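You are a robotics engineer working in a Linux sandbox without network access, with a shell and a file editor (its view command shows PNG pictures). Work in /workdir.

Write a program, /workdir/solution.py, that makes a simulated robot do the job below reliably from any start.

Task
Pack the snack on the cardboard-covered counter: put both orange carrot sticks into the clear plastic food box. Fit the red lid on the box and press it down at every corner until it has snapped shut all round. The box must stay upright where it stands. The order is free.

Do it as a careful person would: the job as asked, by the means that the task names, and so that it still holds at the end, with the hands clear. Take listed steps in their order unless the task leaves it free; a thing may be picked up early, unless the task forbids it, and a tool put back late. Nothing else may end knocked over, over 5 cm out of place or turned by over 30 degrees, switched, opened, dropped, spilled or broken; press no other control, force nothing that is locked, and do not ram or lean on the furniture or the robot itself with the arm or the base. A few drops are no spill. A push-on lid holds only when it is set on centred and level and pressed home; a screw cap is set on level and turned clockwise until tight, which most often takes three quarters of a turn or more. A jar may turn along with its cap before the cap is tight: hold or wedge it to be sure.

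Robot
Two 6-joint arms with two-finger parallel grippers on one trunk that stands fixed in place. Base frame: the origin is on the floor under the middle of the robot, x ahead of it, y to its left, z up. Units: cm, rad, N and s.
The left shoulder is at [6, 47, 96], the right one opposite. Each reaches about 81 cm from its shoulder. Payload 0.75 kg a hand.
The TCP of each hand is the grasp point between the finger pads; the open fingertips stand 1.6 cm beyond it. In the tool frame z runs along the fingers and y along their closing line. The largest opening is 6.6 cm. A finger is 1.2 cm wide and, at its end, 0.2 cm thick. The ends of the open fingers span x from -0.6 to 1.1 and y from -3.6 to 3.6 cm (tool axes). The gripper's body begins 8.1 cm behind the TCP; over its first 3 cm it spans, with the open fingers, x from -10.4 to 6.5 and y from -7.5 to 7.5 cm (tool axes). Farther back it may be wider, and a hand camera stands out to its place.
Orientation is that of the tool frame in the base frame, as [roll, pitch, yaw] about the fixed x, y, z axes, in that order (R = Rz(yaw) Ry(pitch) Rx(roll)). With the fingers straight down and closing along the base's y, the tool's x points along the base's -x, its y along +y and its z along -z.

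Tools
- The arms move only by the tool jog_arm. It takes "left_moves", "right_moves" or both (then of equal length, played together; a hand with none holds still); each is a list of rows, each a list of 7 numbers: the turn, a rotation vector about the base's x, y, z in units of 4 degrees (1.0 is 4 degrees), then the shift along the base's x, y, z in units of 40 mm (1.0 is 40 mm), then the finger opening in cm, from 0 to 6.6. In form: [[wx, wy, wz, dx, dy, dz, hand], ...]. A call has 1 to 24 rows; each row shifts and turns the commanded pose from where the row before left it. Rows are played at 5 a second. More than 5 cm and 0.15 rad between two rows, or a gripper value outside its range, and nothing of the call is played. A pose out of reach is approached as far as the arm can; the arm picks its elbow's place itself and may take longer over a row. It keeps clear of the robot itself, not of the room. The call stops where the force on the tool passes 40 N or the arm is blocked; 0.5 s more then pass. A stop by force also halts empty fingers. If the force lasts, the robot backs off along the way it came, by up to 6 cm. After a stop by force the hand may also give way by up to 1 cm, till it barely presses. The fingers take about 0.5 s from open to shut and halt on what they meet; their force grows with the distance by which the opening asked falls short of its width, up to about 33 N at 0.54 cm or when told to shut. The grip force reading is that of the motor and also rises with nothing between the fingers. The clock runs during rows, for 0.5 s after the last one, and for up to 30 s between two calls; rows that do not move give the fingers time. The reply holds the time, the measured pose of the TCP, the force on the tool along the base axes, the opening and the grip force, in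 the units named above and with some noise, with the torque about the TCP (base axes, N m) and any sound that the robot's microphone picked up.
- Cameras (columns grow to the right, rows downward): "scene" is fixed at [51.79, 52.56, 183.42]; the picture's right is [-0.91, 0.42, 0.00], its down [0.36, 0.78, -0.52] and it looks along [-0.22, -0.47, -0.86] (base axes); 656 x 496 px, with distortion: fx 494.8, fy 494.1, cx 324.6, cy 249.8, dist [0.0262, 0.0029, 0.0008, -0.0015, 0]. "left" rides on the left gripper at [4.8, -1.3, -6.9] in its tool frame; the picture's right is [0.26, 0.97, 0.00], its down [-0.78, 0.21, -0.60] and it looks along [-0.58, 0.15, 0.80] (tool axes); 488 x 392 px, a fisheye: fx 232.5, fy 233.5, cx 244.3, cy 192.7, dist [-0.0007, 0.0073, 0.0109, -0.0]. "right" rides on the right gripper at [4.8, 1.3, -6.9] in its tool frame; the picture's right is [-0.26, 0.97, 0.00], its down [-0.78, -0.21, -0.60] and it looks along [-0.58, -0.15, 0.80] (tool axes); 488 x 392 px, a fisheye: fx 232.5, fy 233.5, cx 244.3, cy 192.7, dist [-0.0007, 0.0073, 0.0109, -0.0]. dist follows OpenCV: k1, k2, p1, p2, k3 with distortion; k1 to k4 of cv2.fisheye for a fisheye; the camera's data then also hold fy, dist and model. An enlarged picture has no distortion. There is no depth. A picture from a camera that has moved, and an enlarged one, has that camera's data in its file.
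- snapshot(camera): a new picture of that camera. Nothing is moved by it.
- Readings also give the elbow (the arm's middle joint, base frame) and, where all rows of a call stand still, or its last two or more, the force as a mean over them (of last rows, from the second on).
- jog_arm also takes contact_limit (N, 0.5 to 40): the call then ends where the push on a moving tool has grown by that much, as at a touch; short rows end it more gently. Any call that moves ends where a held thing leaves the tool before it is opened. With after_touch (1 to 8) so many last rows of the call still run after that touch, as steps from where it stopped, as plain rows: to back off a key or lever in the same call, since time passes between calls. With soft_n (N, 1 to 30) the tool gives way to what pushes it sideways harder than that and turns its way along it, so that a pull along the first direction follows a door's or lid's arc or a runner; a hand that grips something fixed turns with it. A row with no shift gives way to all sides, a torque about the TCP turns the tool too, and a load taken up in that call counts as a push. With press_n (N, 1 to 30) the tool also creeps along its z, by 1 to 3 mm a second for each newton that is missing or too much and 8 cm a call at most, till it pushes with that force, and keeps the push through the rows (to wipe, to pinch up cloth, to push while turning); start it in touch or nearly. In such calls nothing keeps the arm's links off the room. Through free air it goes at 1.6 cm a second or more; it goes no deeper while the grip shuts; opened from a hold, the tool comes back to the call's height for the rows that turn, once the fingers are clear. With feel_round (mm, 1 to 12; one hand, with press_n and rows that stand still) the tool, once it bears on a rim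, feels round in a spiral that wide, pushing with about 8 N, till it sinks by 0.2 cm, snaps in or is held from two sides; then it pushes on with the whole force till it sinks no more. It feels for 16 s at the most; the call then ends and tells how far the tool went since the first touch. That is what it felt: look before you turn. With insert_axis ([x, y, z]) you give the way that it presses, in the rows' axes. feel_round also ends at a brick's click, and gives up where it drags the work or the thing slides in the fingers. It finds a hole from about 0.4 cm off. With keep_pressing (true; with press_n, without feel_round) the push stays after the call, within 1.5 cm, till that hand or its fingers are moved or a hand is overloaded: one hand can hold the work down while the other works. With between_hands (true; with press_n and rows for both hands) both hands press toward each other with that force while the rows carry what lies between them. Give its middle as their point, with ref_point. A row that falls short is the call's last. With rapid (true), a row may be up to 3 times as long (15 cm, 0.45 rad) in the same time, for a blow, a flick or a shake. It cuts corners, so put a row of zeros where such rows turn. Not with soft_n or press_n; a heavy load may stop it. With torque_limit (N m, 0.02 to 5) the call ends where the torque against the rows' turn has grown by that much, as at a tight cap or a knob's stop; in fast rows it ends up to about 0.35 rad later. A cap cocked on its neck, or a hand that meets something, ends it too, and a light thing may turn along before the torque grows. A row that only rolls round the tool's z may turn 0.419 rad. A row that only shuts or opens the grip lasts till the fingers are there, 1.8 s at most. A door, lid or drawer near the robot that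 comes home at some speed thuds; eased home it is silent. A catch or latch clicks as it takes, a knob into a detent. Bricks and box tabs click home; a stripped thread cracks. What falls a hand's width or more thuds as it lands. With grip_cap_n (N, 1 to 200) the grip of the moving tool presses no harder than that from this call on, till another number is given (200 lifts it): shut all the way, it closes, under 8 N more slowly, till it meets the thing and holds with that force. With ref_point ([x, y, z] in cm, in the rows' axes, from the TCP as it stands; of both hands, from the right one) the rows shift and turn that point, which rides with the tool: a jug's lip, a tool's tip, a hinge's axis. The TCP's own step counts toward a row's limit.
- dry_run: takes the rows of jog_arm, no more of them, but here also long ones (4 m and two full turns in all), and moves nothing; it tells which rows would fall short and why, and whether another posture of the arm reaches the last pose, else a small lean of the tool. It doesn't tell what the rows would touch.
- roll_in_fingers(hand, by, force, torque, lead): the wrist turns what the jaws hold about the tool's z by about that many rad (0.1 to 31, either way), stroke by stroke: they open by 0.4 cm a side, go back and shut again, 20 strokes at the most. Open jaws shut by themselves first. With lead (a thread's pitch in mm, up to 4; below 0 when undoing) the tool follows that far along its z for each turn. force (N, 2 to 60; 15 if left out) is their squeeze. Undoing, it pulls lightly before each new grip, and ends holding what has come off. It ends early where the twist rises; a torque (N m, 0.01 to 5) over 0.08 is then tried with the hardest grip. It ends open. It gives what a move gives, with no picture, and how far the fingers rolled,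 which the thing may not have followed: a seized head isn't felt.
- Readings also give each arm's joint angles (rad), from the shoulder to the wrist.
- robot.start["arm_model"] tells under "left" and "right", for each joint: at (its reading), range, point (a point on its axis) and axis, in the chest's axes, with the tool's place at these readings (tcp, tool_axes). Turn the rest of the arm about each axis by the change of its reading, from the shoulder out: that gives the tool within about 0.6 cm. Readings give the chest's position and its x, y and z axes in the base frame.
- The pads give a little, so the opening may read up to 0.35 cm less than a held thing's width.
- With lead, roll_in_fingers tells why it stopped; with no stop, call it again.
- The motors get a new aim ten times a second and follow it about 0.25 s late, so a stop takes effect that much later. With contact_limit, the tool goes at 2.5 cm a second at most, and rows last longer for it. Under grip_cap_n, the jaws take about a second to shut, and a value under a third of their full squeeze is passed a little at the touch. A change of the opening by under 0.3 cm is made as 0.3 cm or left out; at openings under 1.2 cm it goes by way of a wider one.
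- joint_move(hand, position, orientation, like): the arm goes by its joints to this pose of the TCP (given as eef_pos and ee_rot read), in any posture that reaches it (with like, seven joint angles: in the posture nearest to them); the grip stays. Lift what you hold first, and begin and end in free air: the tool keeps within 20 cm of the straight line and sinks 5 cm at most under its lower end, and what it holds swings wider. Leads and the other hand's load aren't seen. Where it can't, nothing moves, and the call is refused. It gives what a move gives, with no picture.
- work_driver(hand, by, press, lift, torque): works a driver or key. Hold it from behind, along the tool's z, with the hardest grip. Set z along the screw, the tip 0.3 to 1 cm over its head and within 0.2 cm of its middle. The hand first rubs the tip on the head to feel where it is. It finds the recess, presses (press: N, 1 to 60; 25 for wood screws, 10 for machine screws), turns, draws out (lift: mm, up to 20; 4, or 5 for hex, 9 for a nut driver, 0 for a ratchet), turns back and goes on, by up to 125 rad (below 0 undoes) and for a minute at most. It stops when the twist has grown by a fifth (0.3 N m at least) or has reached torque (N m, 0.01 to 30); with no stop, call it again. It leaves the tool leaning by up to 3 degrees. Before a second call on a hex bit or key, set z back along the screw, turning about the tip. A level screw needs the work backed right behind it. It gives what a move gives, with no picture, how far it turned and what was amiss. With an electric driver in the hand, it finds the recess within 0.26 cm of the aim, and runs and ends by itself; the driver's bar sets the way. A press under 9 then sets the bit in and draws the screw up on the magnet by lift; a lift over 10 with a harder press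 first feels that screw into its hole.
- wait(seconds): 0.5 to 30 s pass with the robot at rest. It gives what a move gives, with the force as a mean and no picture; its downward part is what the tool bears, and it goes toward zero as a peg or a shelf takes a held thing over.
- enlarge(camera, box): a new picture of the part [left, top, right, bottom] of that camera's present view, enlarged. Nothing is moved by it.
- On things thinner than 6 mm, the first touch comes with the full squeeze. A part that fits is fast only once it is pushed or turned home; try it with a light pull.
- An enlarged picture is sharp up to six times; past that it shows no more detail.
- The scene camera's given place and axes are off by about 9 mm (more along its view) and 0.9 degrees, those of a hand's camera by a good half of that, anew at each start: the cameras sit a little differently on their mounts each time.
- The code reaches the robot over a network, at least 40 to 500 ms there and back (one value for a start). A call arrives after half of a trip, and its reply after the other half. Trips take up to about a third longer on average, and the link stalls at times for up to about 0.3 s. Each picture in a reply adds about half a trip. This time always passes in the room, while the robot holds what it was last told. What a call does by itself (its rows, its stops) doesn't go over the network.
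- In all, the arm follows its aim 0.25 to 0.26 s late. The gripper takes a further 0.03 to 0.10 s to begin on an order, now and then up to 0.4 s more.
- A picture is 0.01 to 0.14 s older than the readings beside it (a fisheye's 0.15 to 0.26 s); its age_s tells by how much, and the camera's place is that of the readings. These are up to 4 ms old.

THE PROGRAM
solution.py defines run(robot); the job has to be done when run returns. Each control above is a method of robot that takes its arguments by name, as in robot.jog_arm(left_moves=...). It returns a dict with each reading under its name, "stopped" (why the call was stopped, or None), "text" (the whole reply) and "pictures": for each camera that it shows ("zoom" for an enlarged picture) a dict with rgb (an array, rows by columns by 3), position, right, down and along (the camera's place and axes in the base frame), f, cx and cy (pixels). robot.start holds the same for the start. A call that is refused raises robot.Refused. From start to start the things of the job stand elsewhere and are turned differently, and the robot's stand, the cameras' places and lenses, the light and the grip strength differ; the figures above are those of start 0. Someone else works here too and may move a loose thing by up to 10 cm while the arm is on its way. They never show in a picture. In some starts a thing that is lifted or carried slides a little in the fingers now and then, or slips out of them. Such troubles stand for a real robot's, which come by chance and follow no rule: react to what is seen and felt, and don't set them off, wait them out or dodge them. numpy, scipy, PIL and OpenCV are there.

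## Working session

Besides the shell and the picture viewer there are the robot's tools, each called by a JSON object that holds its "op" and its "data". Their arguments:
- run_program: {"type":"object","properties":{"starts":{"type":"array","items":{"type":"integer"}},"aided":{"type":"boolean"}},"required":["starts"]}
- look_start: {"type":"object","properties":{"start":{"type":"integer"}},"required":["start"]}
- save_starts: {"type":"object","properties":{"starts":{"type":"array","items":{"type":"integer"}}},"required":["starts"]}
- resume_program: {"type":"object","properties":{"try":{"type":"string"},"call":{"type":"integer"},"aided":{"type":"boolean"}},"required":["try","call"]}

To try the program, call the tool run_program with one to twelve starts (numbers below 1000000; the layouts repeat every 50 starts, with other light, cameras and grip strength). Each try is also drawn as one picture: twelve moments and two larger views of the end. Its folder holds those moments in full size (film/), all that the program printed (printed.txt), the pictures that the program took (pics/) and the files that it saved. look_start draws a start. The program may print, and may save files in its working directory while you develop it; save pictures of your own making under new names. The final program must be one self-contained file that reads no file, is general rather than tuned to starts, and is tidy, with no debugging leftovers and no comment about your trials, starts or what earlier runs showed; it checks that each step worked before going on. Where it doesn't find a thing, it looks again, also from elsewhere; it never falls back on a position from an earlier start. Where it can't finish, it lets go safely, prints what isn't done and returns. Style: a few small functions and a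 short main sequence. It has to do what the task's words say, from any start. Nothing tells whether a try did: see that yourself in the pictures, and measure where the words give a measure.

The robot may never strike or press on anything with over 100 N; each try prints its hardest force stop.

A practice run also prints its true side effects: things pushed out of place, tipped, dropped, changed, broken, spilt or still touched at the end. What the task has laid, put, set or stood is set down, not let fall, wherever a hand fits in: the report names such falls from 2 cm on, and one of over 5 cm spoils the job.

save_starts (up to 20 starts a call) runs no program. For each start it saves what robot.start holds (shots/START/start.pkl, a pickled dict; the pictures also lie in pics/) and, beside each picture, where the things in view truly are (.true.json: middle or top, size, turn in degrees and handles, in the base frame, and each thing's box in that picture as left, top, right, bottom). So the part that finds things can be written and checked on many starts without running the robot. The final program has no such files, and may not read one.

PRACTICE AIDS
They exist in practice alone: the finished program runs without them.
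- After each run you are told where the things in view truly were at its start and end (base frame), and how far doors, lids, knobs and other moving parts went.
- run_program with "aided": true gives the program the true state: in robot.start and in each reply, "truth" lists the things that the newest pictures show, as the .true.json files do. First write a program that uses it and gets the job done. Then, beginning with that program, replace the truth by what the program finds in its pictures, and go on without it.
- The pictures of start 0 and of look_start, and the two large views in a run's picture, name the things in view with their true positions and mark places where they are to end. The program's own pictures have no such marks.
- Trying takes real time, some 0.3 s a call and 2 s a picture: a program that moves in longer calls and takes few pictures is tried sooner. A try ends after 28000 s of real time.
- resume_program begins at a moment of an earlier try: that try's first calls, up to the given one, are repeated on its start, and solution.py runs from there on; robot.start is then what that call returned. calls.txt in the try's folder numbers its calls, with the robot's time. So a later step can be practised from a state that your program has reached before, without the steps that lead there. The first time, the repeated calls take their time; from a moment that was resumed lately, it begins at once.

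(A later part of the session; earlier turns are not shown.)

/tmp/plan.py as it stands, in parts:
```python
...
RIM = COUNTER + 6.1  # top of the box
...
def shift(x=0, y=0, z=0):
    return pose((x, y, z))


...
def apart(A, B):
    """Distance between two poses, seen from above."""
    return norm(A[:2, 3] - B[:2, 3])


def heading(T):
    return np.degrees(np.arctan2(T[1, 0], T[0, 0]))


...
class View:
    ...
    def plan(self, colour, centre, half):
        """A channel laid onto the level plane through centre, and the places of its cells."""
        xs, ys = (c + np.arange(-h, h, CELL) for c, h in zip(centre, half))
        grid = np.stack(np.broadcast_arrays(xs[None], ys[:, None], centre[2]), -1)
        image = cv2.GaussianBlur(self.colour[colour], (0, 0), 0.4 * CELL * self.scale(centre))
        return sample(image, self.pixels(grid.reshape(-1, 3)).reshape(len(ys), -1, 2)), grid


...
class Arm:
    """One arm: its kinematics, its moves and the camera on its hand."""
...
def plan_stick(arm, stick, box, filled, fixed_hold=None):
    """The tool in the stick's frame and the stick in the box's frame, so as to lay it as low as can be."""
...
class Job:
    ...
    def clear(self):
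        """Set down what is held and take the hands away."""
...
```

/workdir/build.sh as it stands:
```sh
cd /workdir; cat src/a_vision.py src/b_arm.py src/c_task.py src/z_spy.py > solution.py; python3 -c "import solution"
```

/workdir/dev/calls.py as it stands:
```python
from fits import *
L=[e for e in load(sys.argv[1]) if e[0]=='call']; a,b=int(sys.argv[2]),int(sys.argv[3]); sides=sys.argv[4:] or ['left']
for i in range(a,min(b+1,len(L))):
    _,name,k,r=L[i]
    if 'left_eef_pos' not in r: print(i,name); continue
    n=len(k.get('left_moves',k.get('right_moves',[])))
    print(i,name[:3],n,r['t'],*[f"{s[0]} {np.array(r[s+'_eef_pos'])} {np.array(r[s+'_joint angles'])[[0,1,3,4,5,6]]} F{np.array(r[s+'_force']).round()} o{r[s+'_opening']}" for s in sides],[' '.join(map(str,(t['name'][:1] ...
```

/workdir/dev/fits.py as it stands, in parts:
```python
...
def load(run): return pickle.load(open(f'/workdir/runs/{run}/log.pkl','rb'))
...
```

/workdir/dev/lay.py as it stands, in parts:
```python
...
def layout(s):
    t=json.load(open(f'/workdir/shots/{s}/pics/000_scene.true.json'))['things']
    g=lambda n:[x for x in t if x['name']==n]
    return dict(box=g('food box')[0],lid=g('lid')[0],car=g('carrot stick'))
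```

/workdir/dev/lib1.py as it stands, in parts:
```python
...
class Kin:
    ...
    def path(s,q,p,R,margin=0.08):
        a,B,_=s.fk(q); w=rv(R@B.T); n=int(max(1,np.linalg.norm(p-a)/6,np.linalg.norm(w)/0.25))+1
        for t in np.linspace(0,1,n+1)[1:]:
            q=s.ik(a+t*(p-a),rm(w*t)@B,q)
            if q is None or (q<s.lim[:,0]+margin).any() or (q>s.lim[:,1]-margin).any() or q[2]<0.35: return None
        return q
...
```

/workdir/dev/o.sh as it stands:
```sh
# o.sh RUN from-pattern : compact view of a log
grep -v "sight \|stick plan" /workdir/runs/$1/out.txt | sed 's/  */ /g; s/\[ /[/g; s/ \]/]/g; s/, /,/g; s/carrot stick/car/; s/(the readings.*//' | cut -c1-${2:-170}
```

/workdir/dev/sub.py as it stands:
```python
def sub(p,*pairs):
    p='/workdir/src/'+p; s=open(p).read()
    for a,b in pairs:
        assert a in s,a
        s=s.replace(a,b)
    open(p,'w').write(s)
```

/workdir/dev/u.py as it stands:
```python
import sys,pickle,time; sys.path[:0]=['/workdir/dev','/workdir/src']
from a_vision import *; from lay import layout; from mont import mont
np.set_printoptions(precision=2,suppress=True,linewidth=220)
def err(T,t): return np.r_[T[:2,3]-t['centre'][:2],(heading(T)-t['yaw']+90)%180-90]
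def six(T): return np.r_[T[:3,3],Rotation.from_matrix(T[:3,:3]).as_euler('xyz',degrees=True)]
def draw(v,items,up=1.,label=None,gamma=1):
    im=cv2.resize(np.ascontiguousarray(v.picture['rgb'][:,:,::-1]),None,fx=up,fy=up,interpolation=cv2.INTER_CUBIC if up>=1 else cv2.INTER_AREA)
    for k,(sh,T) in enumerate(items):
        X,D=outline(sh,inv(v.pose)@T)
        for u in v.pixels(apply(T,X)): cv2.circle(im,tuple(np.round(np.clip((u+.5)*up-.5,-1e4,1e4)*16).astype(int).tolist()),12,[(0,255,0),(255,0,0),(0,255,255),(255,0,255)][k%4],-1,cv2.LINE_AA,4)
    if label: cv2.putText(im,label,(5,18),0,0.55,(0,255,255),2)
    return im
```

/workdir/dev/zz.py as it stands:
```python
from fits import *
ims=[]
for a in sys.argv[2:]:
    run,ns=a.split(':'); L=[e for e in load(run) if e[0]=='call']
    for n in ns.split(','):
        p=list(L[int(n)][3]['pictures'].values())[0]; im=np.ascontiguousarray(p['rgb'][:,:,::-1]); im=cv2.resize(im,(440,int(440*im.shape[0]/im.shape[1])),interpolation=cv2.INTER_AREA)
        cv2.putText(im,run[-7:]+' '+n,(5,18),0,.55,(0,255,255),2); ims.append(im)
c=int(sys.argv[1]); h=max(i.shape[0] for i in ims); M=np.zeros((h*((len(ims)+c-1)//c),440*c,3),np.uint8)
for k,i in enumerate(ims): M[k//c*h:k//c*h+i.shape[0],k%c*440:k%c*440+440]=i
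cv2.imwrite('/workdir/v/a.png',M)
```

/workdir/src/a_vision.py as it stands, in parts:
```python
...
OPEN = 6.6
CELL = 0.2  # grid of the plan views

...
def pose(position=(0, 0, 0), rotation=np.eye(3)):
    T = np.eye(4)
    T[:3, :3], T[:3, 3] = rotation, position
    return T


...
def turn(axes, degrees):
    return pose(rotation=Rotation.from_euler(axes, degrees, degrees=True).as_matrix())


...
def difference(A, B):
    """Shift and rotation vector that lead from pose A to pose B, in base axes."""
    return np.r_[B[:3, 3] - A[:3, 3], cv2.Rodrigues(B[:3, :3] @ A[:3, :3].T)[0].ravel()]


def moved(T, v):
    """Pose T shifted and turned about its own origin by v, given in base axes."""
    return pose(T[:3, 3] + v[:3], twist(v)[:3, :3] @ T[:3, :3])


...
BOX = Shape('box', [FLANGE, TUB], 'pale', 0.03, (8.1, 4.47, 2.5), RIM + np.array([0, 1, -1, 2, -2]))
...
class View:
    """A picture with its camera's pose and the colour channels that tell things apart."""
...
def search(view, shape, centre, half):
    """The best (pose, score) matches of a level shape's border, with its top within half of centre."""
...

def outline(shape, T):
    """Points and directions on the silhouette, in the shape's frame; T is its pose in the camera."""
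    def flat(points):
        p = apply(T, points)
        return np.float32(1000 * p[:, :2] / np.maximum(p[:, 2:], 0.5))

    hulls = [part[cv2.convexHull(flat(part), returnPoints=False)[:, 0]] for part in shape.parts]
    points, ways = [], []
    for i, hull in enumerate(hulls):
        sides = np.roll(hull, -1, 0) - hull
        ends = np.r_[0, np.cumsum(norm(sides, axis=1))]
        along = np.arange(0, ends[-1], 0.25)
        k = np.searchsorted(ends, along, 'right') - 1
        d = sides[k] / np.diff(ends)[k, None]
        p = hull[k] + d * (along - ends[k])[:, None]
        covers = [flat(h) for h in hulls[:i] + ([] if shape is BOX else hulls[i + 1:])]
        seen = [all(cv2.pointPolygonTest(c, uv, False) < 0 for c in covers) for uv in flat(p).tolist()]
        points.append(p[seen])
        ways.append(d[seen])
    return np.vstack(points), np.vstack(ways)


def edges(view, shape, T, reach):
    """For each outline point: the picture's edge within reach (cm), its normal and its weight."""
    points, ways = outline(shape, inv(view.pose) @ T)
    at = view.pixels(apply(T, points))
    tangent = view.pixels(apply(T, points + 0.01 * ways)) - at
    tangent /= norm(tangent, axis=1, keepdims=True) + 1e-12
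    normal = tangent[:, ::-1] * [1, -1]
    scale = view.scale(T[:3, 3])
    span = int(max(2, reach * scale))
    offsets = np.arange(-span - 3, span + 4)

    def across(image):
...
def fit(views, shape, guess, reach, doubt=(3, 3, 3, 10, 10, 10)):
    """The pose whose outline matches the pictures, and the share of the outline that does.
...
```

```bash
cd /workdir/dev; python3 - <<'EOF'
from sub import sub
sub('a_vision.py',
('''def outline(shape, T):
    """Points and directions on the silhouette, in the shape's frame; T is its pose in the camera."""''',
'''def outline(shape, T, whole_flange=False):
    """Points and directions on the silhouette, in the shape's frame; T is its pose in the camera."""'''),
('''([] if shape is BOX else hulls[i + 1:])''','''([] if whole_flange else hulls[i + 1:])'''),
('''outline(shape, inv(view.pose) @ T)
''','''outline(shape, inv(view.pose) @ T, shape is BOX and reach < SW[0])
'''),
('''CELL = 0.2 ''','''SW = [0.3]
CELL = 0.2 '''))
EOF
cat > t24.py <<'EOF'
from fits import *
from multiprocessing import Pool
D=pickle.load(open('/tmp/boxlooks.pkl','rb'))
ref={('10','l'):(1.5,-1),('10','r'):(0,-1),('2','l'):(-3.3,2),('2','r'):(1,2),('20','l'):(0,2.5),('20','r'):(1,3),('4','l'):(1,-1),('4','r'):(3,-1)}
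def one(d):
    cv2.setNumThreads(1)
    v=View(d['pic']); Tt=d['true']; out={}
    G=[search(v,BOX,np.r_[Tt[:2,3],top],(5,5))[0] for top in BOX.tops]
    ax=np.cross(Tt[:3,3]-v.pose[:3,3],[0,0,1]); ax/=norm(ax)
    for sw in (9,.45,.25):
        SW[0]=sw
        for k,(g,s) in enumerate(G):
          for a in (0,.09,-.09):
            T,q=fit([v],BOX,moved(g,np.r_[0,0,0,a*ax]),1.2,(2,2,2,4,4,4)); N=len(outline(BOX,inv(v.pose)@T,True)[0])
            if Tt[:2,0]@T[:2,0]<0: T=T@turn('z',180)
            E=difference(v.pose,Tt@inv(T)@v.pose); r=np.add(ref[d['run'][9:],d['side'][0]],(1.5,2) if d['q'][5]>1.5 else 0)
            out[sw,k,a]=(q,q*N,norm(np.degrees(E[3:5])-r),s)
    return out
if __name__=='__main__':
    R=Pool(2).map(one,D); pickle.dump(R,open('/tmp/r24.pkl','wb'))
EOF
cat > t25.py <<'EOF'
import pickle,numpy as np
R=pickle.load(open('/tmp/r24.pkl','rb'))
for sw in (9,.45,.25):
  for ks in ([0],[0,1,2],[0,1,2,3,4]):
    for As in ([0],[0,.09],[0,-.09],[0,.09,-.09]):
      row=[]
      for crit in (0,1):
        e=np.array([max((r[sw,k,a] for k in ks for a in As),key=lambda x:x[crit])[2] for r in R]); row.append('%.2f >2.5:%d >4:%d'%(e.mean(),(e>2.5).sum(),(e>4).sum()))
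      print(sw,len(ks),As,*row,sep=' | ')
EOF
time python3 t24.py; python3 t25.py
```

```text
9 | 1 | [0] | 2.03 >2.5:17 >4:14 | 2.03 >2.5:17 >4:14
9 | 1 | [0, 0.09] | 1.90 >2.5:17 >4:13 | 1.90 >2.5:17 >4:13
9 | 1 | [0, -0.09] | 1.95 >2.5:16 >4:13 | 1.95 >2.5:16 >4:13
9 | 1 | [0, 0.09, -0.09] | 1.82 >2.5:16 >4:12 | 1.82 >2.5:16 >4:12
9 | 3 | [0] | 1.14 >2.5:9 >4:6 | 1.12 >2.5:9 >4:6
9 | 3 | [0, 0.09] | 1.15 >2.5:11 >4:6 | 1.15 >2.5:11 >4:6
9 | 3 | [0, -0.09] | 0.96 >2.5:8 >4:4 | 0.94 >2.5:8 >4:4
9 | 3 | [0, 0.09, -0.09] | 0.96 >2.5:9 >4:4 | 0.94 >2.5:9 >4:4
9 | 5 | [0] | 1.07 >2.5:9 >4:6 | 1.15 >2.5:10 >4:7
9 | 5 | [0, 0.09] | 1.15 >2.5:11 >4:7 | 1.20 >2.5:11 >4:7
9 | 5 | [0, -0.09] | 0.93 >2.5:7 >4:4 | 1.00 >2.5:8 >4:5
9 | 5 | [0, 0.09, -0.09] | 1.00 >2.5:9 >4:5 | 1.00 >2.5:9 >4:5
0.45 | 1 | [0] | 1.53 >2.5:12 >4:8 | 1.53 >2.5:12 >4:8
0.45 | 1 | [0, 0.09] | 1.56 >2.5:13 >4:8 | 1.51 >2.5:13 >4:8
0.45 | 1 | [0, -0.09] | 1.51 >2.5:11 >4:8 | 1.51 >2.5:11 >4:8
0.45 | 1 | [0, 0.09, -0.09] | 1.55 >2.5:12 >4:8 | 1.50 >2.5:12 >4:8
0.45 | 3 | [0] | 0.94 >2.5:8 >4:4 | 0.92 >2.5:8 >4:3
0.45 | 3 | [0, 0.09] | 0.93 >2.5:9 >4:4 | 0.93 >2.5:9 >4:4
0.45 | 3 | [0, -0.09] | 0.81 >2.5:6 >4:3 | 0.83 >2.5:6 >4:3
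0.45 | 3 | [0, 0.09, -0.09] | 0.80 >2.5:7 >4:3 | 0.87 >2.5:8 >4:4
0.45 | 5 | [0] | 0.86 >2.5:6 >4:3 | 0.86 >2.5:6 >4:3
0.45 | 5 | [0, 0.09] | 0.85 >2.5:7 >4:3 | 0.85 >2.5:7 >4:3
0.45 | 5 | [0, -0.09] | 0.75 >2.5:4 >4:2 | 0.88 >2.5:6 >4:4
0.45 | 5 | [0, 0.09, -0.09] | 0.74 >2.5:5 >4:2 | 0.88 >2.5:7 >4:4
0.25 | 1 | [0] | 1.51 >2.5:10 >4:7 | 1.51 >2.5:10 >4:7
0.25 | 1 | [0, 0.09] | 1.47 >2.5:11 >4:6 | 1.44 >2.5:11 >4:6
0.25 | 1 | [0, -0.09] | 1.51 >2.5:9 >4:7 | 1.66 >2.5:10 >4:8
0.25 | 1 | [0, 0.09, -0.09] | 1.47 >2.5:9 >4:6 | 1.51 >2.5:10 >4:7
0.25 | 3 | [0] | 0.95 >2.5:7 >4:3 | 0.99 >2.5:6 >4:2
0.25 | 3 | [0, 0.09] | 0.94 >2.5:9 >4:4 | 0.80 >2.5:7 >4:1
0.25 | 3 | [0, -0.09] | 0.78 >2.5:5 >4:2 | 0.80 >2.5:5 >4:2
0.25 | 3 | [0, 0.09, -0.09] | 0.80 >2.5:6 >4:3 | 0.81 >2.5:6 >4:2
0.25 | 5 | [0] | 0.72 >2.5:4 >4:1 | 0.66 >2.5:3 >4:0
0.25 | 5 | [0, 0.09] | 0.87 >2.5:8 >4:3 | 0.76 >2.5:6 >4:1
0.25 | 5 | [0, -0.09] | 0.75 >2.5:4 >4:2 | 0.78 >2.5:4 >4:2
0.25 | 5 | [0, 0.09, -0.09] | 0.75 >2.5:5 >4:2 | 0.87 >2.5:6 >4:3
real	4m26.927s
user	8m38.334s
sys	0m0.620s
```

```bash
cd /workdir/dev; cat > t25.py <<'EOF'
import pickle,numpy as np
R=pickle.load(open('/tmp/r24.pkl','rb')); D=pickle.load(open('/tmp/boxlooks.pkl','rb'))
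sw=.25; ks=range(5)
for nm,c in dict(q=lambda x:x[0],n=lambda x:x[1],qs=lambda x:x[0]*x[3],qs5=lambda x:x[0]*x[3]**.5,qs3=lambda x:x[0]*x[3]**.3,ns=lambda x:x[1]*x[3],ns5=lambda x:x[1]*x[3]**.5).items():
    e=np.array([max((r[sw,k,0] for k in ks),key=c)[2] for r in R]); print(nm,'%.2f >2.5:%d >4:%d'%(e.mean(),(e>2.5).sum(),(e>4).sum()),[(D[i]['run'][1:3]+D[i]['run'][9:],D[i]['n'],round(e[i],1)) for i in np.where(e>2.5)[0]])
for i,r in enumerate(R):
    if max(r[sw,k,0][2] for k in ks)>2.5 and (max((r[sw,k,0] for k in ks),key=lambda x:x[0]*x[3])[2]>2.5): print(D[i]['run'],D[i]['n'],*['%.2f %.0f s%.2f e%.1f |'%(r[sw,k,0][0],r[sw,k,0][1],r[sw,k,0][3],r[sw,k,0][2]) for k in ks])
EOF
python3 t25.py | sed 's/np.float64//g'
```

```text
q 0.72 >2.5:4 >4:1 [('1710', 6, (5.0)), ('1720', 111, (3.6)), ('182', 6, (2.6)), ('1820', 111, (3.5))]
n 0.66 >2.5:3 >4:0 [('1720', 111, (3.6)), ('182', 6, (2.6)), ('1820', 111, (3.5))]
qs 0.66 >2.5:3 >4:0 [('1720', 111, (3.5)), ('182', 6, (2.6)), ('1820', 111, (3.5))]
qs5 0.72 >2.5:4 >4:1 [('1710', 6, (5.0)), ('1720', 111, (3.5)), ('182', 6, (2.6)), ('1820', 111, (3.5))]
qs3 0.72 >2.5:4 >4:1 [('1710', 6, (5.0)), ('1720', 111, (3.5)), ('182', 6, (2.6)), ('1820', 111, (3.5))]
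ns 0.66 >2.5:3 >4:0 [('1720', 111, (3.5)), ('182', 6, (2.6)), ('1820', 111, (3.5))]
ns5 0.66 >2.5:3 >4:0 [('1720', 111, (3.5)), ('182', 6, (2.6)), ('1820', 111, (3.5))]
017_start20 111 0.68 196 s0.77 e3.6 | 0.68 196 s0.78 e3.5 | 0.68 196 s0.58 e3.7 | 0.68 196 s0.66 e3.5 | 0.65 192 s0.47 e3.6 |
018_start2 6 0.88 212 s0.66 e2.6 | 0.87 211 s0.90 e2.6 | 0.87 211 s0.43 e2.6 | 0.87 211 s0.71 e2.6 | 0.88 212 s0.41 e2.6 |
018_start20 111 0.66 188 s0.92 e3.5 | 0.65 187 s0.90 e3.4 | 0.68 194 s0.53 e3.5 | 0.66 188 s0.75 e3.4 | 0.29 78 s0.42 e24.8 |
```

```bash
cd /workdir/dev; python3 calls.py 018_start2 147 158 right | sed 's/  */ /g' | cut -c1-210; sh o.sh 018_start20 | sed -n '/lid plan/,$p' | grep -v "close lid\|pressed" | head -64; python3 zz.py 3 018_start2:150,153,156,159,274,277
```

```text
147 enlarge
148 jog 3 225.8 r [ 41.63 -6.01 100.86] [ 1.11 0.37 1.49 -0.94 1.01 -0.01] F[ -8. -18. -3.] o1.91 ['f 46.3 -6.9 94.5 86 0', 'l 46.7 -7.0 99.1 -94 11'] 
149 jog 2 226.8 r [ 41.72 -5.73 101.13] [ 1.11 0.38 1.46 -0.93 1.02 -0.02] F[ -7. -18. -3.] o1.91 ['f 46.4 -6.6 94.5 86 0', 'l 46.8 -6.7 99.4 -94 11'] 
150 enlarge
151 jog 4 228.5 r [ 41.4 -5.69 100.78] [ 1.13 0.4 1.44 -0.94 1.07 -0.06] F[ -7. -17. -3.] o1.91 ['f 46.3 -6.6 94.5 86 0', 'l 46.5 -6.8 99.1 -94 10'] 
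152 jog 2 229.5 r [ 41.45 -5.69 100.71] [ 1.13 0.41 1.43 -0.94 1.08 -0.06] F[ -8. -15. -0.] o1.91 ['f 46.4 -6.6 94.6 86 0', 'l 46.5 -6.8 99.0 -94 9'] 
153 enlarge
154 jog 3 230.9 r [ 41.01 -5.68 100.32] [ 1.14 0.41 1.45 -0.94 1.09 -0.04] F[5. 4. 7.] o1.93 ['f 46.0 -6.6 94.5 86 0', 'l 46.1 -6.8 98.8 -95 8'] 
155 jog 2 231.9 r [ 40.73 -5.64 100.27] [ 1.14 0.41 1.45 -0.95 1.09 -0.04] F[3. 0. 7.] o1.93 ['f 45.8 -6.6 94.5 86 0', 'l 45.8 -6.7 98.8 -94 7'] 
156 enlarge
157 jog 3 233.6 r [40.3 -5.49 99.48] [ 1.15 0.42 1.45 -0.93 1.1 -0.06] F[ 1. -1. 4.] o4.33 ['f 45.8 -6.6 94.5 86 0', 'l 45.7 -6.7 98.0 -94 4'] 
158 jog 7 235.7 r [ 37.14 -5.29 103.07] [ 1.21 0.35 1.42 -0.9 1.2 -0.1 ] F[ 0. -2. -9.] o4.33 ['f 45.8 -6.6 94.5 86 0', 'l 45.7 -6.7 98.0 -94 4'] 
 lid plan 28 0 180 [180,180]
 gripped 1.92 [(36.1,-22.0,93.4,-90.0,1)]
 held lid [0.03 0.13 0.01 -1.68 0.11 -0.03] 0.60 1.92 [(36.1,-22.3,97.0,-91.0,2)]
 see [0.87 0.03 4.93 -9.7 6.51 -1.06] 0.92 true [0.68 -0.25 4.8] -1 tilt 12 138
 box [-0.02 0. 0. -0.03 0.04 -0.02] 0.71
 goal [0.5 0.45 4.6 -10. 5. 0.]
 see [0.42 0.42 4.9 -9.87 4.93 -0.24] 0.89 true [0.3 0.1 4.8] 0 tilt 11 143
 goal [0.5 0.45 3. -10. 5. 0.]
 see [0.6 0.56 2.93 -10.02 4.95 -0.22] 0.92 true [0.49 0.35 2.9] 0 tilt 11 148
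 goal [-0.35 0.45 3. -10. 5. 0.]
 see [-0.43 0.36 3.11 -10.32 5.2 0.24] 0.88 true [0.11 0.2 3.] -1 tilt 11 151
 goal [-0.2 0.45 2.1 -10. 0. 0.]
 see [-0.34 0.56 2.6 -8.41 3.52 1.54] 0.91 true [0.29 0.45 2.4] 0 tilt 9 154
 goal [-0.15 -0.3 1.75 -10. 0. 0.]
 see [-0.44 -0.08 2.05 -5.48 7.35 6.1] 0.93 true [0.31 0.06 1.8] -1 tilt 9 157
! the lid has caught on the box 157 241.3
find lid [36.57 -20.49 94.67 0. 0. 98.15] right 171 267.9
 found [35.5 -20.71 94.05 1.03 -2.24 93.4] [(36.1,-21.2,93.3,-82.0,0)] skew [0.87 2.88 -6.76]
 lid plan 28 0 180 [180,180]
 gripped 1.96 [(36.2,-21.1,93.4,-82.0,1)]
 held lid [-0.15 0.18 -0.08 -3.08 0.12 -0.35] 0.63 1.92 [(36.3,-21.7,96.9,-83.0,4)]
 see [0.62 0.98 5.03 -9.86 6.22 -0.2] 0.89 true [0.37 0.78 4.9] 0 tilt 11 201
 box [-0. -0.06 0.01 -0.11 0.04 -0.25] 0.69
 goal [0.5 0.45 4.6 -10. 5. 0.]
 see [0.29 0.66 4.56 -10.28 5.19 -0.1] 0.92 true [0.2 0.46 4.3] 0 tilt 11 206
 goal [0.5 0.45 3. -10. 5. 0.]
 see [0.55 0.48 3. -9.72 5.05 -0.26] 0.91 true [0.39 0.33 2.9] 0 tilt 11 209
 goal [-0.35 0.45 3. -10. 5. 0.]
 see [-0.5 0.29 2.95 -10.3 4.97 0.47] 0.92 true [0.13 0.18 2.7] 0 tilt 11 212
 goal [-0.2 0.45 2.1 -10. 0. 0.]
 see [-0.24 0.59 2.53 -8.23 4. 1.83] 0.91 true [0.39 0.55 2.2] 2 tilt 9 215
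 goal [-0.15 -0.3 1.75 -10. 0. 0.]
 see [-0.34 -0.23 2.37 -3.45 4.64 2.63] 0.90 true [0.35 0.41 2.1] 2 tilt 5 218
! the lid has caught on the box 218 325.3
find lid [36.85 -19.88 94.49 0. 0. 107.17] right 232 352.8
 found [35.91 -20.15 94.05 1.31 -2.55 98.53] [(36.4,-20.4,93.3,-74.0,0)] skew [0.74 2.83 -9.81]
 lid plan 28 0 0 [180,180]
 gripped 1.92 [(36.7,-20.3,93.5,-74.0,3)]
 held lid [-0.05 0.03 -0.08 -3.82 -0.11 -0.23] 0.70 1.92 [(36.1,-20.0,96.6,-73.0,5)]
 see [0.3 2.22 5.62 -9.49 6.06 -0.78] 0.86 true [0.24 2.01 5.3] -1 tilt 11 268
 box [0.03 0. 0.01 -0.04 0.05 -0.38] 0.71
 goal [0.5 0.45 4.6 -10. 5. 0.]
 see [0.38 0.52 4.53 -10.04 4.8 -0.46] 0.92 true [0.32 0.27 4.3] 0 tilt 11 273
 goal [0.5 0.45 3. -10. 5. 0.]
 see [0.59 0.49 2.64 -9.9 4.8 -0.03] 0.92 true [0.54 0.26 2.4] 0 tilt 11 278
 see [0.52 0.44 2.96 -10.23 4.87 -0.13] 0.92 true [0.45 0.22 2.7] 0 tilt 11 282
 goal [-0.35 0.45 3. -10. 5. 0.]
 see [-0.38 0.6 2.99 -9.87 5.02 0.07] 0.92 true [0.15 0.4 2.7] -1 tilt 11 285
 goal [-0.2 0.45 2.1 -10. 0. 0.]
 see [-0.29 0.37 2.6 -9.54 0.71 0.26] 0.92 true [0.14 0.18 2.3] 0 tilt 9 288
 goal [-0.15 -0.3 1.75 -10. 0. 0.]
 see [-0.13 0.14 2.04 -6.24 3.58 0.49] 0.92 true [0.18 0.08 1.8] 0 tilt 7 291
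 see [-0.44 -0.24 1.09 -0.01 0.19 4.74] 0.99 true [-0. 0. 0.9] 0 tilt 0 294
 >> 312 471.0 ['heard: snap']
! end 358 533.6
```

View /workdir/v/a.png

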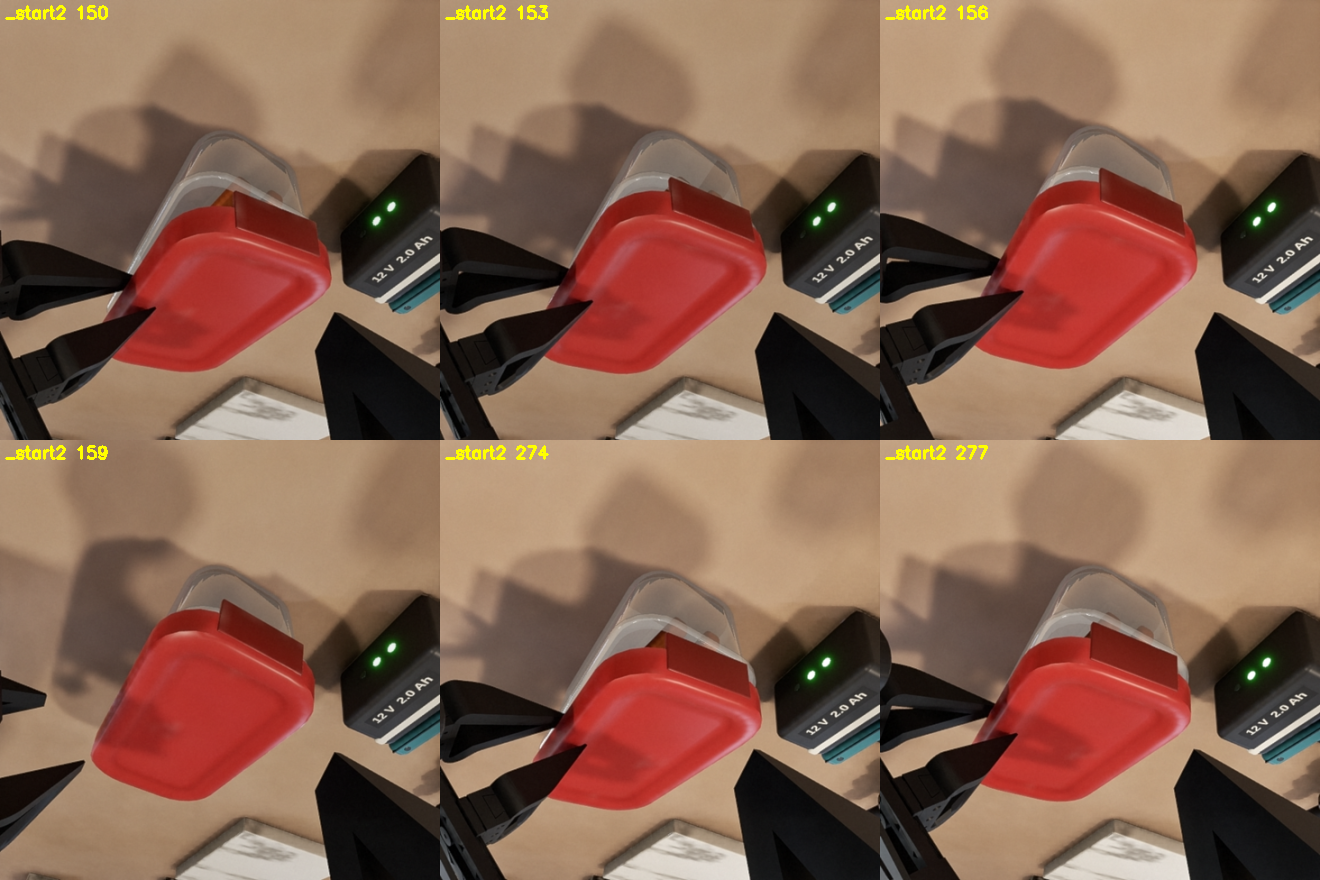

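```bash
cd /workdir/dev; grep -v "sight" ../runs/018_start2/out.txt | sed 's/  */ /g; s/\[ /[/g; s/, /,/g' | sed -n '4,19p' | cut -c1-200; python3 calls.py 018_start2 36 51 left | sed 's/  */ /g' | cut -c1-170
```

```text
find carrot stick [49.7 22. 95.32 0. 0. 16.75] left 10 20.4
 found [46.9 22.75 92.23 0. 0. 17.79] [(47.3,23.0,92.0,-162.0,0),(32.9,23.6,92.0,142.0,0)] skew [-3.16 1.72 1.69]
 stick plan 19.2 [-1.04 3.48 15.17 1.55 -1.88 1.96 -3.21 15.65 -29.86] -0.18337670960157082
 stick plan 32.1 [-4.07 5.37 -28.25 2.2 1.15 2.84 -17.68 39.33 35.91] -0.06885452985036622
 stick plan 34.3 [0.75 -0.87 16.07 0.68 -1.81 2.81 -8.59 6.32 -32.72] -0.21682094268345012
 stick plan 38.7 [-0. 0. 0. 0. 15.8 1.21 0. 0. 21.89] -0.03952833952370616
 close carrot stick [47. 22.7 92.37 2.03 -0.56 17.33] 0.92 [(47.3,23.0,92.0,-162.0,0),(32.9,23.6,92.0,142.0,0)]
 close carrot stick [47.12 22.9 92.42 2.02 -0.41 16.69] 0.70 [(47.3,23.0,92.0,-162.0,0),(32.9,23.6,92.0,142.0,0)]
 gripped 1.09 [(47.3,23.0,92.1,-163.0,8),(32.9,23.6,92.0,142.0,0)]
 held carrot stick [0.17 -0.01 -0.11 0.27 2.87 -0.34] 0.89 1.09 [(47.5,22.8,96.0,-163.0,8),(32.9,23.6,92.0,142.0,0)]
 held carrot stick [0.06 0.07 -0.15 -1.4 1.47 0.56] 0.92 1.08 [(42.3,-3.5,110.0,-103.0,31),(32.9,23.6,92.0,142.0,0)]
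 stick plan 10.9 [0. -0. 0. 1.42 -1.88 1.43 -4.34 18.33 -30.06] -0.135302532879782
 stick plan 53.6 [0. 0. 0. 17.87 0. 2. -0.64 -27.58 -0.41] -0.026190383411873186
 close box [46.56 -8.59 97.31 0.23 -0.36 79.08] 0.65 [(47.1,-8.4,94.5,79.0,0)]
 laid 1.08 [(49.2,-6.9,93.8,-102.0,30),(32.9,23.6,92.0,142.0,0)] [(47.4,-7.5,94.6,84.0,1)]
 opened [(49.0,-7.0,93.0,-100.0,5),(32.9,23.6,92.0,142.0,0)] [(46.9,-7.0,94.9,83.0,5)]
36 snapshot
37 wai 0 67.6 l [ 41.53 -3.57 111.36] [ 0.96 0.55 0.72 -0.01 1.21 2.29] F[-8. 11. -4.] o1.08 ['f 47.1 -8.4 94.5 79 0', 'l 36.0 -27.0 93.3 -90 0'] 
38 snapshot
39 jog 5 69.8 l [ 47.89 -6.72 103.6 ] [0.89 0.75 0.67 0.09 0.97 2.15] F[-5. 6. 2.] o1.08 ['f 47.1 -8.4 94.5 79 0', 'l 36.0 -27.0 93.3 -90 0'] 
40 jog 2 70.8 l [ 47.77 -7.02 102.96] [0.89 0.76 0.67 0.09 0.96 2.15] F[-19. 24. -7.] o1.08 ['f 47.1 -8.4 94.5 79 0', 'l 36.0 -27.0 93.3 -90 0'] 
41 jog 2 71.8 l [ 47.84 -7.01 103.29] [0.89 0.77 0.65 0.09 0.98 2.15] F[-20. 24. -8.] o1.08 ['f 47.1 -8.4 94.5 79 0', 'l 36.0 -27.0 93.3 -90 0'] 
42 jog 2 72.8 l [ 47.83 -7. 103.28] [0.89 0.77 0.64 0.09 0.99 2.15] F[-3. 3. -3.] o1.08 ['f 47.1 -8.4 94.5 79 0', 'l 36.0 -27.0 93.3 -90 0'] 
43 jog 2 73.8 l [ 47.87 -7.01 103.03] [0.89 0.77 0.65 0.09 0.98 2.15] F[ 19. -22. 7.] o1.08 ['f 47.1 -8.4 94.5 79 0', 'l 36.0 -27.0 93.3 -90 0'] 
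44 wai 0 74.9 l [ 47.86 -6.98 102.85] [0.89 0.77 0.66 0.09 0.98 2.15] F[ 19. -22. 6.] o1.08 ['f 47.1 -8.4 94.5 79 0', 'l 36.0 -27.0 93.3 -90 0'] 
45 snapshot
46 jog 8 77.3 l [47.72 -7.5 96.5 ] [0.89 0.79 0.84 0.12 0.79 2.11] F[ 8. -10. 15.] o1.08 ['f 47.1 -8.3 94.7 79 2', 'l 36.0 -27.0 93.3 -90 0'] 
47 jog 2 78.3 l [48.17 -7.38 95.1 ] [0.89 0.83 0.8 0.11 0.83 2.11] F[-16. 17. 4.] o1.09 ['f 47.3 -7.6 94.5 82 0', 'l 36.0 -27.0 93.3 -90 0'] 
48 jog 2 79.3 l [48.22 -7.38 94.96] [0.89 0.83 0.8 0.12 0.83 2.11] F[ 13. -17. 18.] o1.08 ['f 47.4 -7.6 94.5 83 0', 'l 36.0 -27.0 93.3 -90 0'] 
49 jog 2 80.3 l [48.18 -7.26 94.98] [0.89 0.82 0.81 0.12 0.81 2.11] F[ 19. -23. 11.] o1.08 ['f 47.4 -7.5 94.6 84 1', 'l 36.0 -27.0 93.3 -90 0'] 
50 jog 3 81.7 l [48.09 -7.12 94.7 ] [0.89 0.82 0.82 0.11 0.81 2.11] F[ 1. -2. 3.] o1.98 ['f 46.9 -7.0 94.9 83 5', 'l 36.0 -27.0 93.3 -90 0'] 
51 jog 7 83.7 l [ 48.34 -7.28 100.71] [0.89 0.83 0.61 0.1 1. 2.14] F[ 12. -15. 1.] o2.08 ['f 46.9 -6.7 94.5 86 0', 'l 36.0 -27.0 93.3 -90 0'] 
```

```bash
cd /workdir; cat > dev/t26.py <<'EOF'
import sys,pickle,time; sys.path[:0]=['/tmp','/workdir/dev']
from plan import *; from lay import layout
import plan
np.set_printoptions(precision=0,suppress=True,linewidth=220)
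class R: start=pickle.load(open('/workdir/shots/0/start.pkl','rb'))
L,Rr=Arm(R,'left'),Arm(R,'right')
def tp(t,top): return shift(*t['centre'][:2],top)@turn('z',t['yaw'])
out=[]; rows=[]
plan.print=lambda *a: out.append(a)
for s in range(40):
    l=layout(s); box=tp(l['box'],RIM); r=[]
    for k,c in enumerate(l['car']):
        out.clear(); plan_stick(L,tp(c,92.6),box,0); r.append(min(float(o[0].split()[-1]) for o in out))
    rows.append((apart(box,shift(*L.shoulder)),apart(box,shift(*Rr.shoulder)),s,box[:2,3],heading(box)%180,l['lid']['centre'][:2],r,[np.array(c['centre'][:2]) for c in l['car']]))
for r in sorted(rows,key=lambda r:-r[0]): print('%.0f %.0f'%r[:2],r[2],r[3],'%.0f'%r[4],r[5],r[6],*r[7])
EOF
python3 dev/t26.py | sed 's/  */ /g; s/\[ /[/g; s/\.0//g; s/\. / /g; s/\.\]/]/g'
```

```text
70 56 13 [48 -10] 160 [41, -27] [22.1, 25.9] [45 15] [44 25]
69 56 2 [47 -8] 79 [36, -27] [19, 23.9] [47 23] [33 24]
66 60 27 [48 -4] 85 [36, -27] [5.3, 2.8] [51 10] [47 24]
65 61 33 [48 -2] 95 [36, -22] [3.1, 1.9] [35 24] [46 20]
64 58 26 [44 -4] 3 [36, -22] [2.1, 1.9] [37 14] [39 28]
63 61 3 [46 -2] 125 [41, -22] [3.1, 1.7] [47 17] [38 16]
63 60 5 [45 -2] 67 [36, -22] [2, 1.8] [36 13] [36 19]
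62 55 1 [41 -4] 11 [36, -27] [1.6, 1.6] [46 25] [40 18]
62 59 22 [44 -2] 45 [41, -22] [4.9, 6.2] [55 32] [51 11]
62 55 10 [41 -4] 92 [36, -27] [0.4, 1.9] [50 15] [33 19]
61 48 16 [34 -8] 12 [31, -27] [2.9, 1.9] [41 5] [36 30]
61 58 32 [43 -2] 45 [41, -22] [2.9, 2.4] [52 17] [52 28]
61 56 36 [41 -3] 131 [36, -22] [1.1, 0.3] [37 28] [36 13]
60 54 29 [38 -4] 25 [36, -27] [1.9, 2] [51 18] [32 16]
60 60 30 [43 0] 122 [41, -22] [0.3, 0.2] [51 17] [43 34]
59 57 37 [41 -1] 34 [36, -22] [1.2, 1.1] [46 17] [44 31]
59 57 11 [40 -1] 89 [36, -22] [1.3, 1.2] [44 32] [44 24]
59 58 34 [41 -0] 83 [36, -22] [1.2, 1.3] [34 20] [49 16]
58 64 39 [45 3] 163 [41, -22] [1.4, 0.4] [46 20] [45 31]
58 59 4 [41 0] 151 [36, -22] [0.6, 0.3] [54 32] [35 20]
58 60 15 [42 1] 85 [31, -22] [0.6, 1] [27 20] [44 19]
58 65 20 [45 4] 57 [36, -22] [0.9, 0.7] [47 26] [38 24]
57 58 38 [40 1] 38 [36, -22] [0.8, 0.8] [48 26] [35 17]
57 52 18 [34 -3] 139 [31, -22] [0.2, 0.1] [40 29] [45 18]
57 56 7 [38 -0] 92 [36, -22] [0.3, 0.1] [32 21] [38 16]
56 59 19 [39 2] 14 [31, -17] [0.4, 0.8] [38 17] [33 35]
56 57 28 [37 1] 13 [31, -17] [0.4, 0.4] [40 37] [30 31]
55 59 31 [39 2] 171 [36, -17] [0.5, 0.1] [43 37] [37 28]
55 60 21 [39 3] 153 [36, -22] [0.5, 0.1] [45 22] [37 17]
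55 58 8 [38 2] 44 [31, -17] [0.7, 0.4] [43 30] [27 31]
55 59 9 [38 2] 20 [36, -22] [0.5, 0.6] [45 18] [37 17]
55 56 14 [35 1] 24 [31, -17] [0.5, 0.5] [45 25] [36 17]
54 71 0 [47 11] 169 [41, -17] [0.1, 0.1] [54 27] [45 39]
54 69 35 [45 10] 96 [41, -17] [0.7, 0.2] [59 26] [40 30]
54 64 17 [42 6] 96 [31, -17] [0.1, 0.2] [42 24] [30 16]
53 65 6 [41 7] 105 [31, -17] [0.2, 0.4] [27 29] [32 40]
53 68 25 [43 10] 161 [41, -17] [0.1, 0.2] [52 22] [47 29]
53 60 23 [37 4] 138 [31, -22] [0.5, 0.3] [38 26] [29 17]
51 60 12 [35 5] 26 [31, -17] [0.7, 0.4] [28 23] [43 34]
48 61 24 [33 8] 148 [31, -17] [0.4, 0.2] [35 24] [28 22]
```

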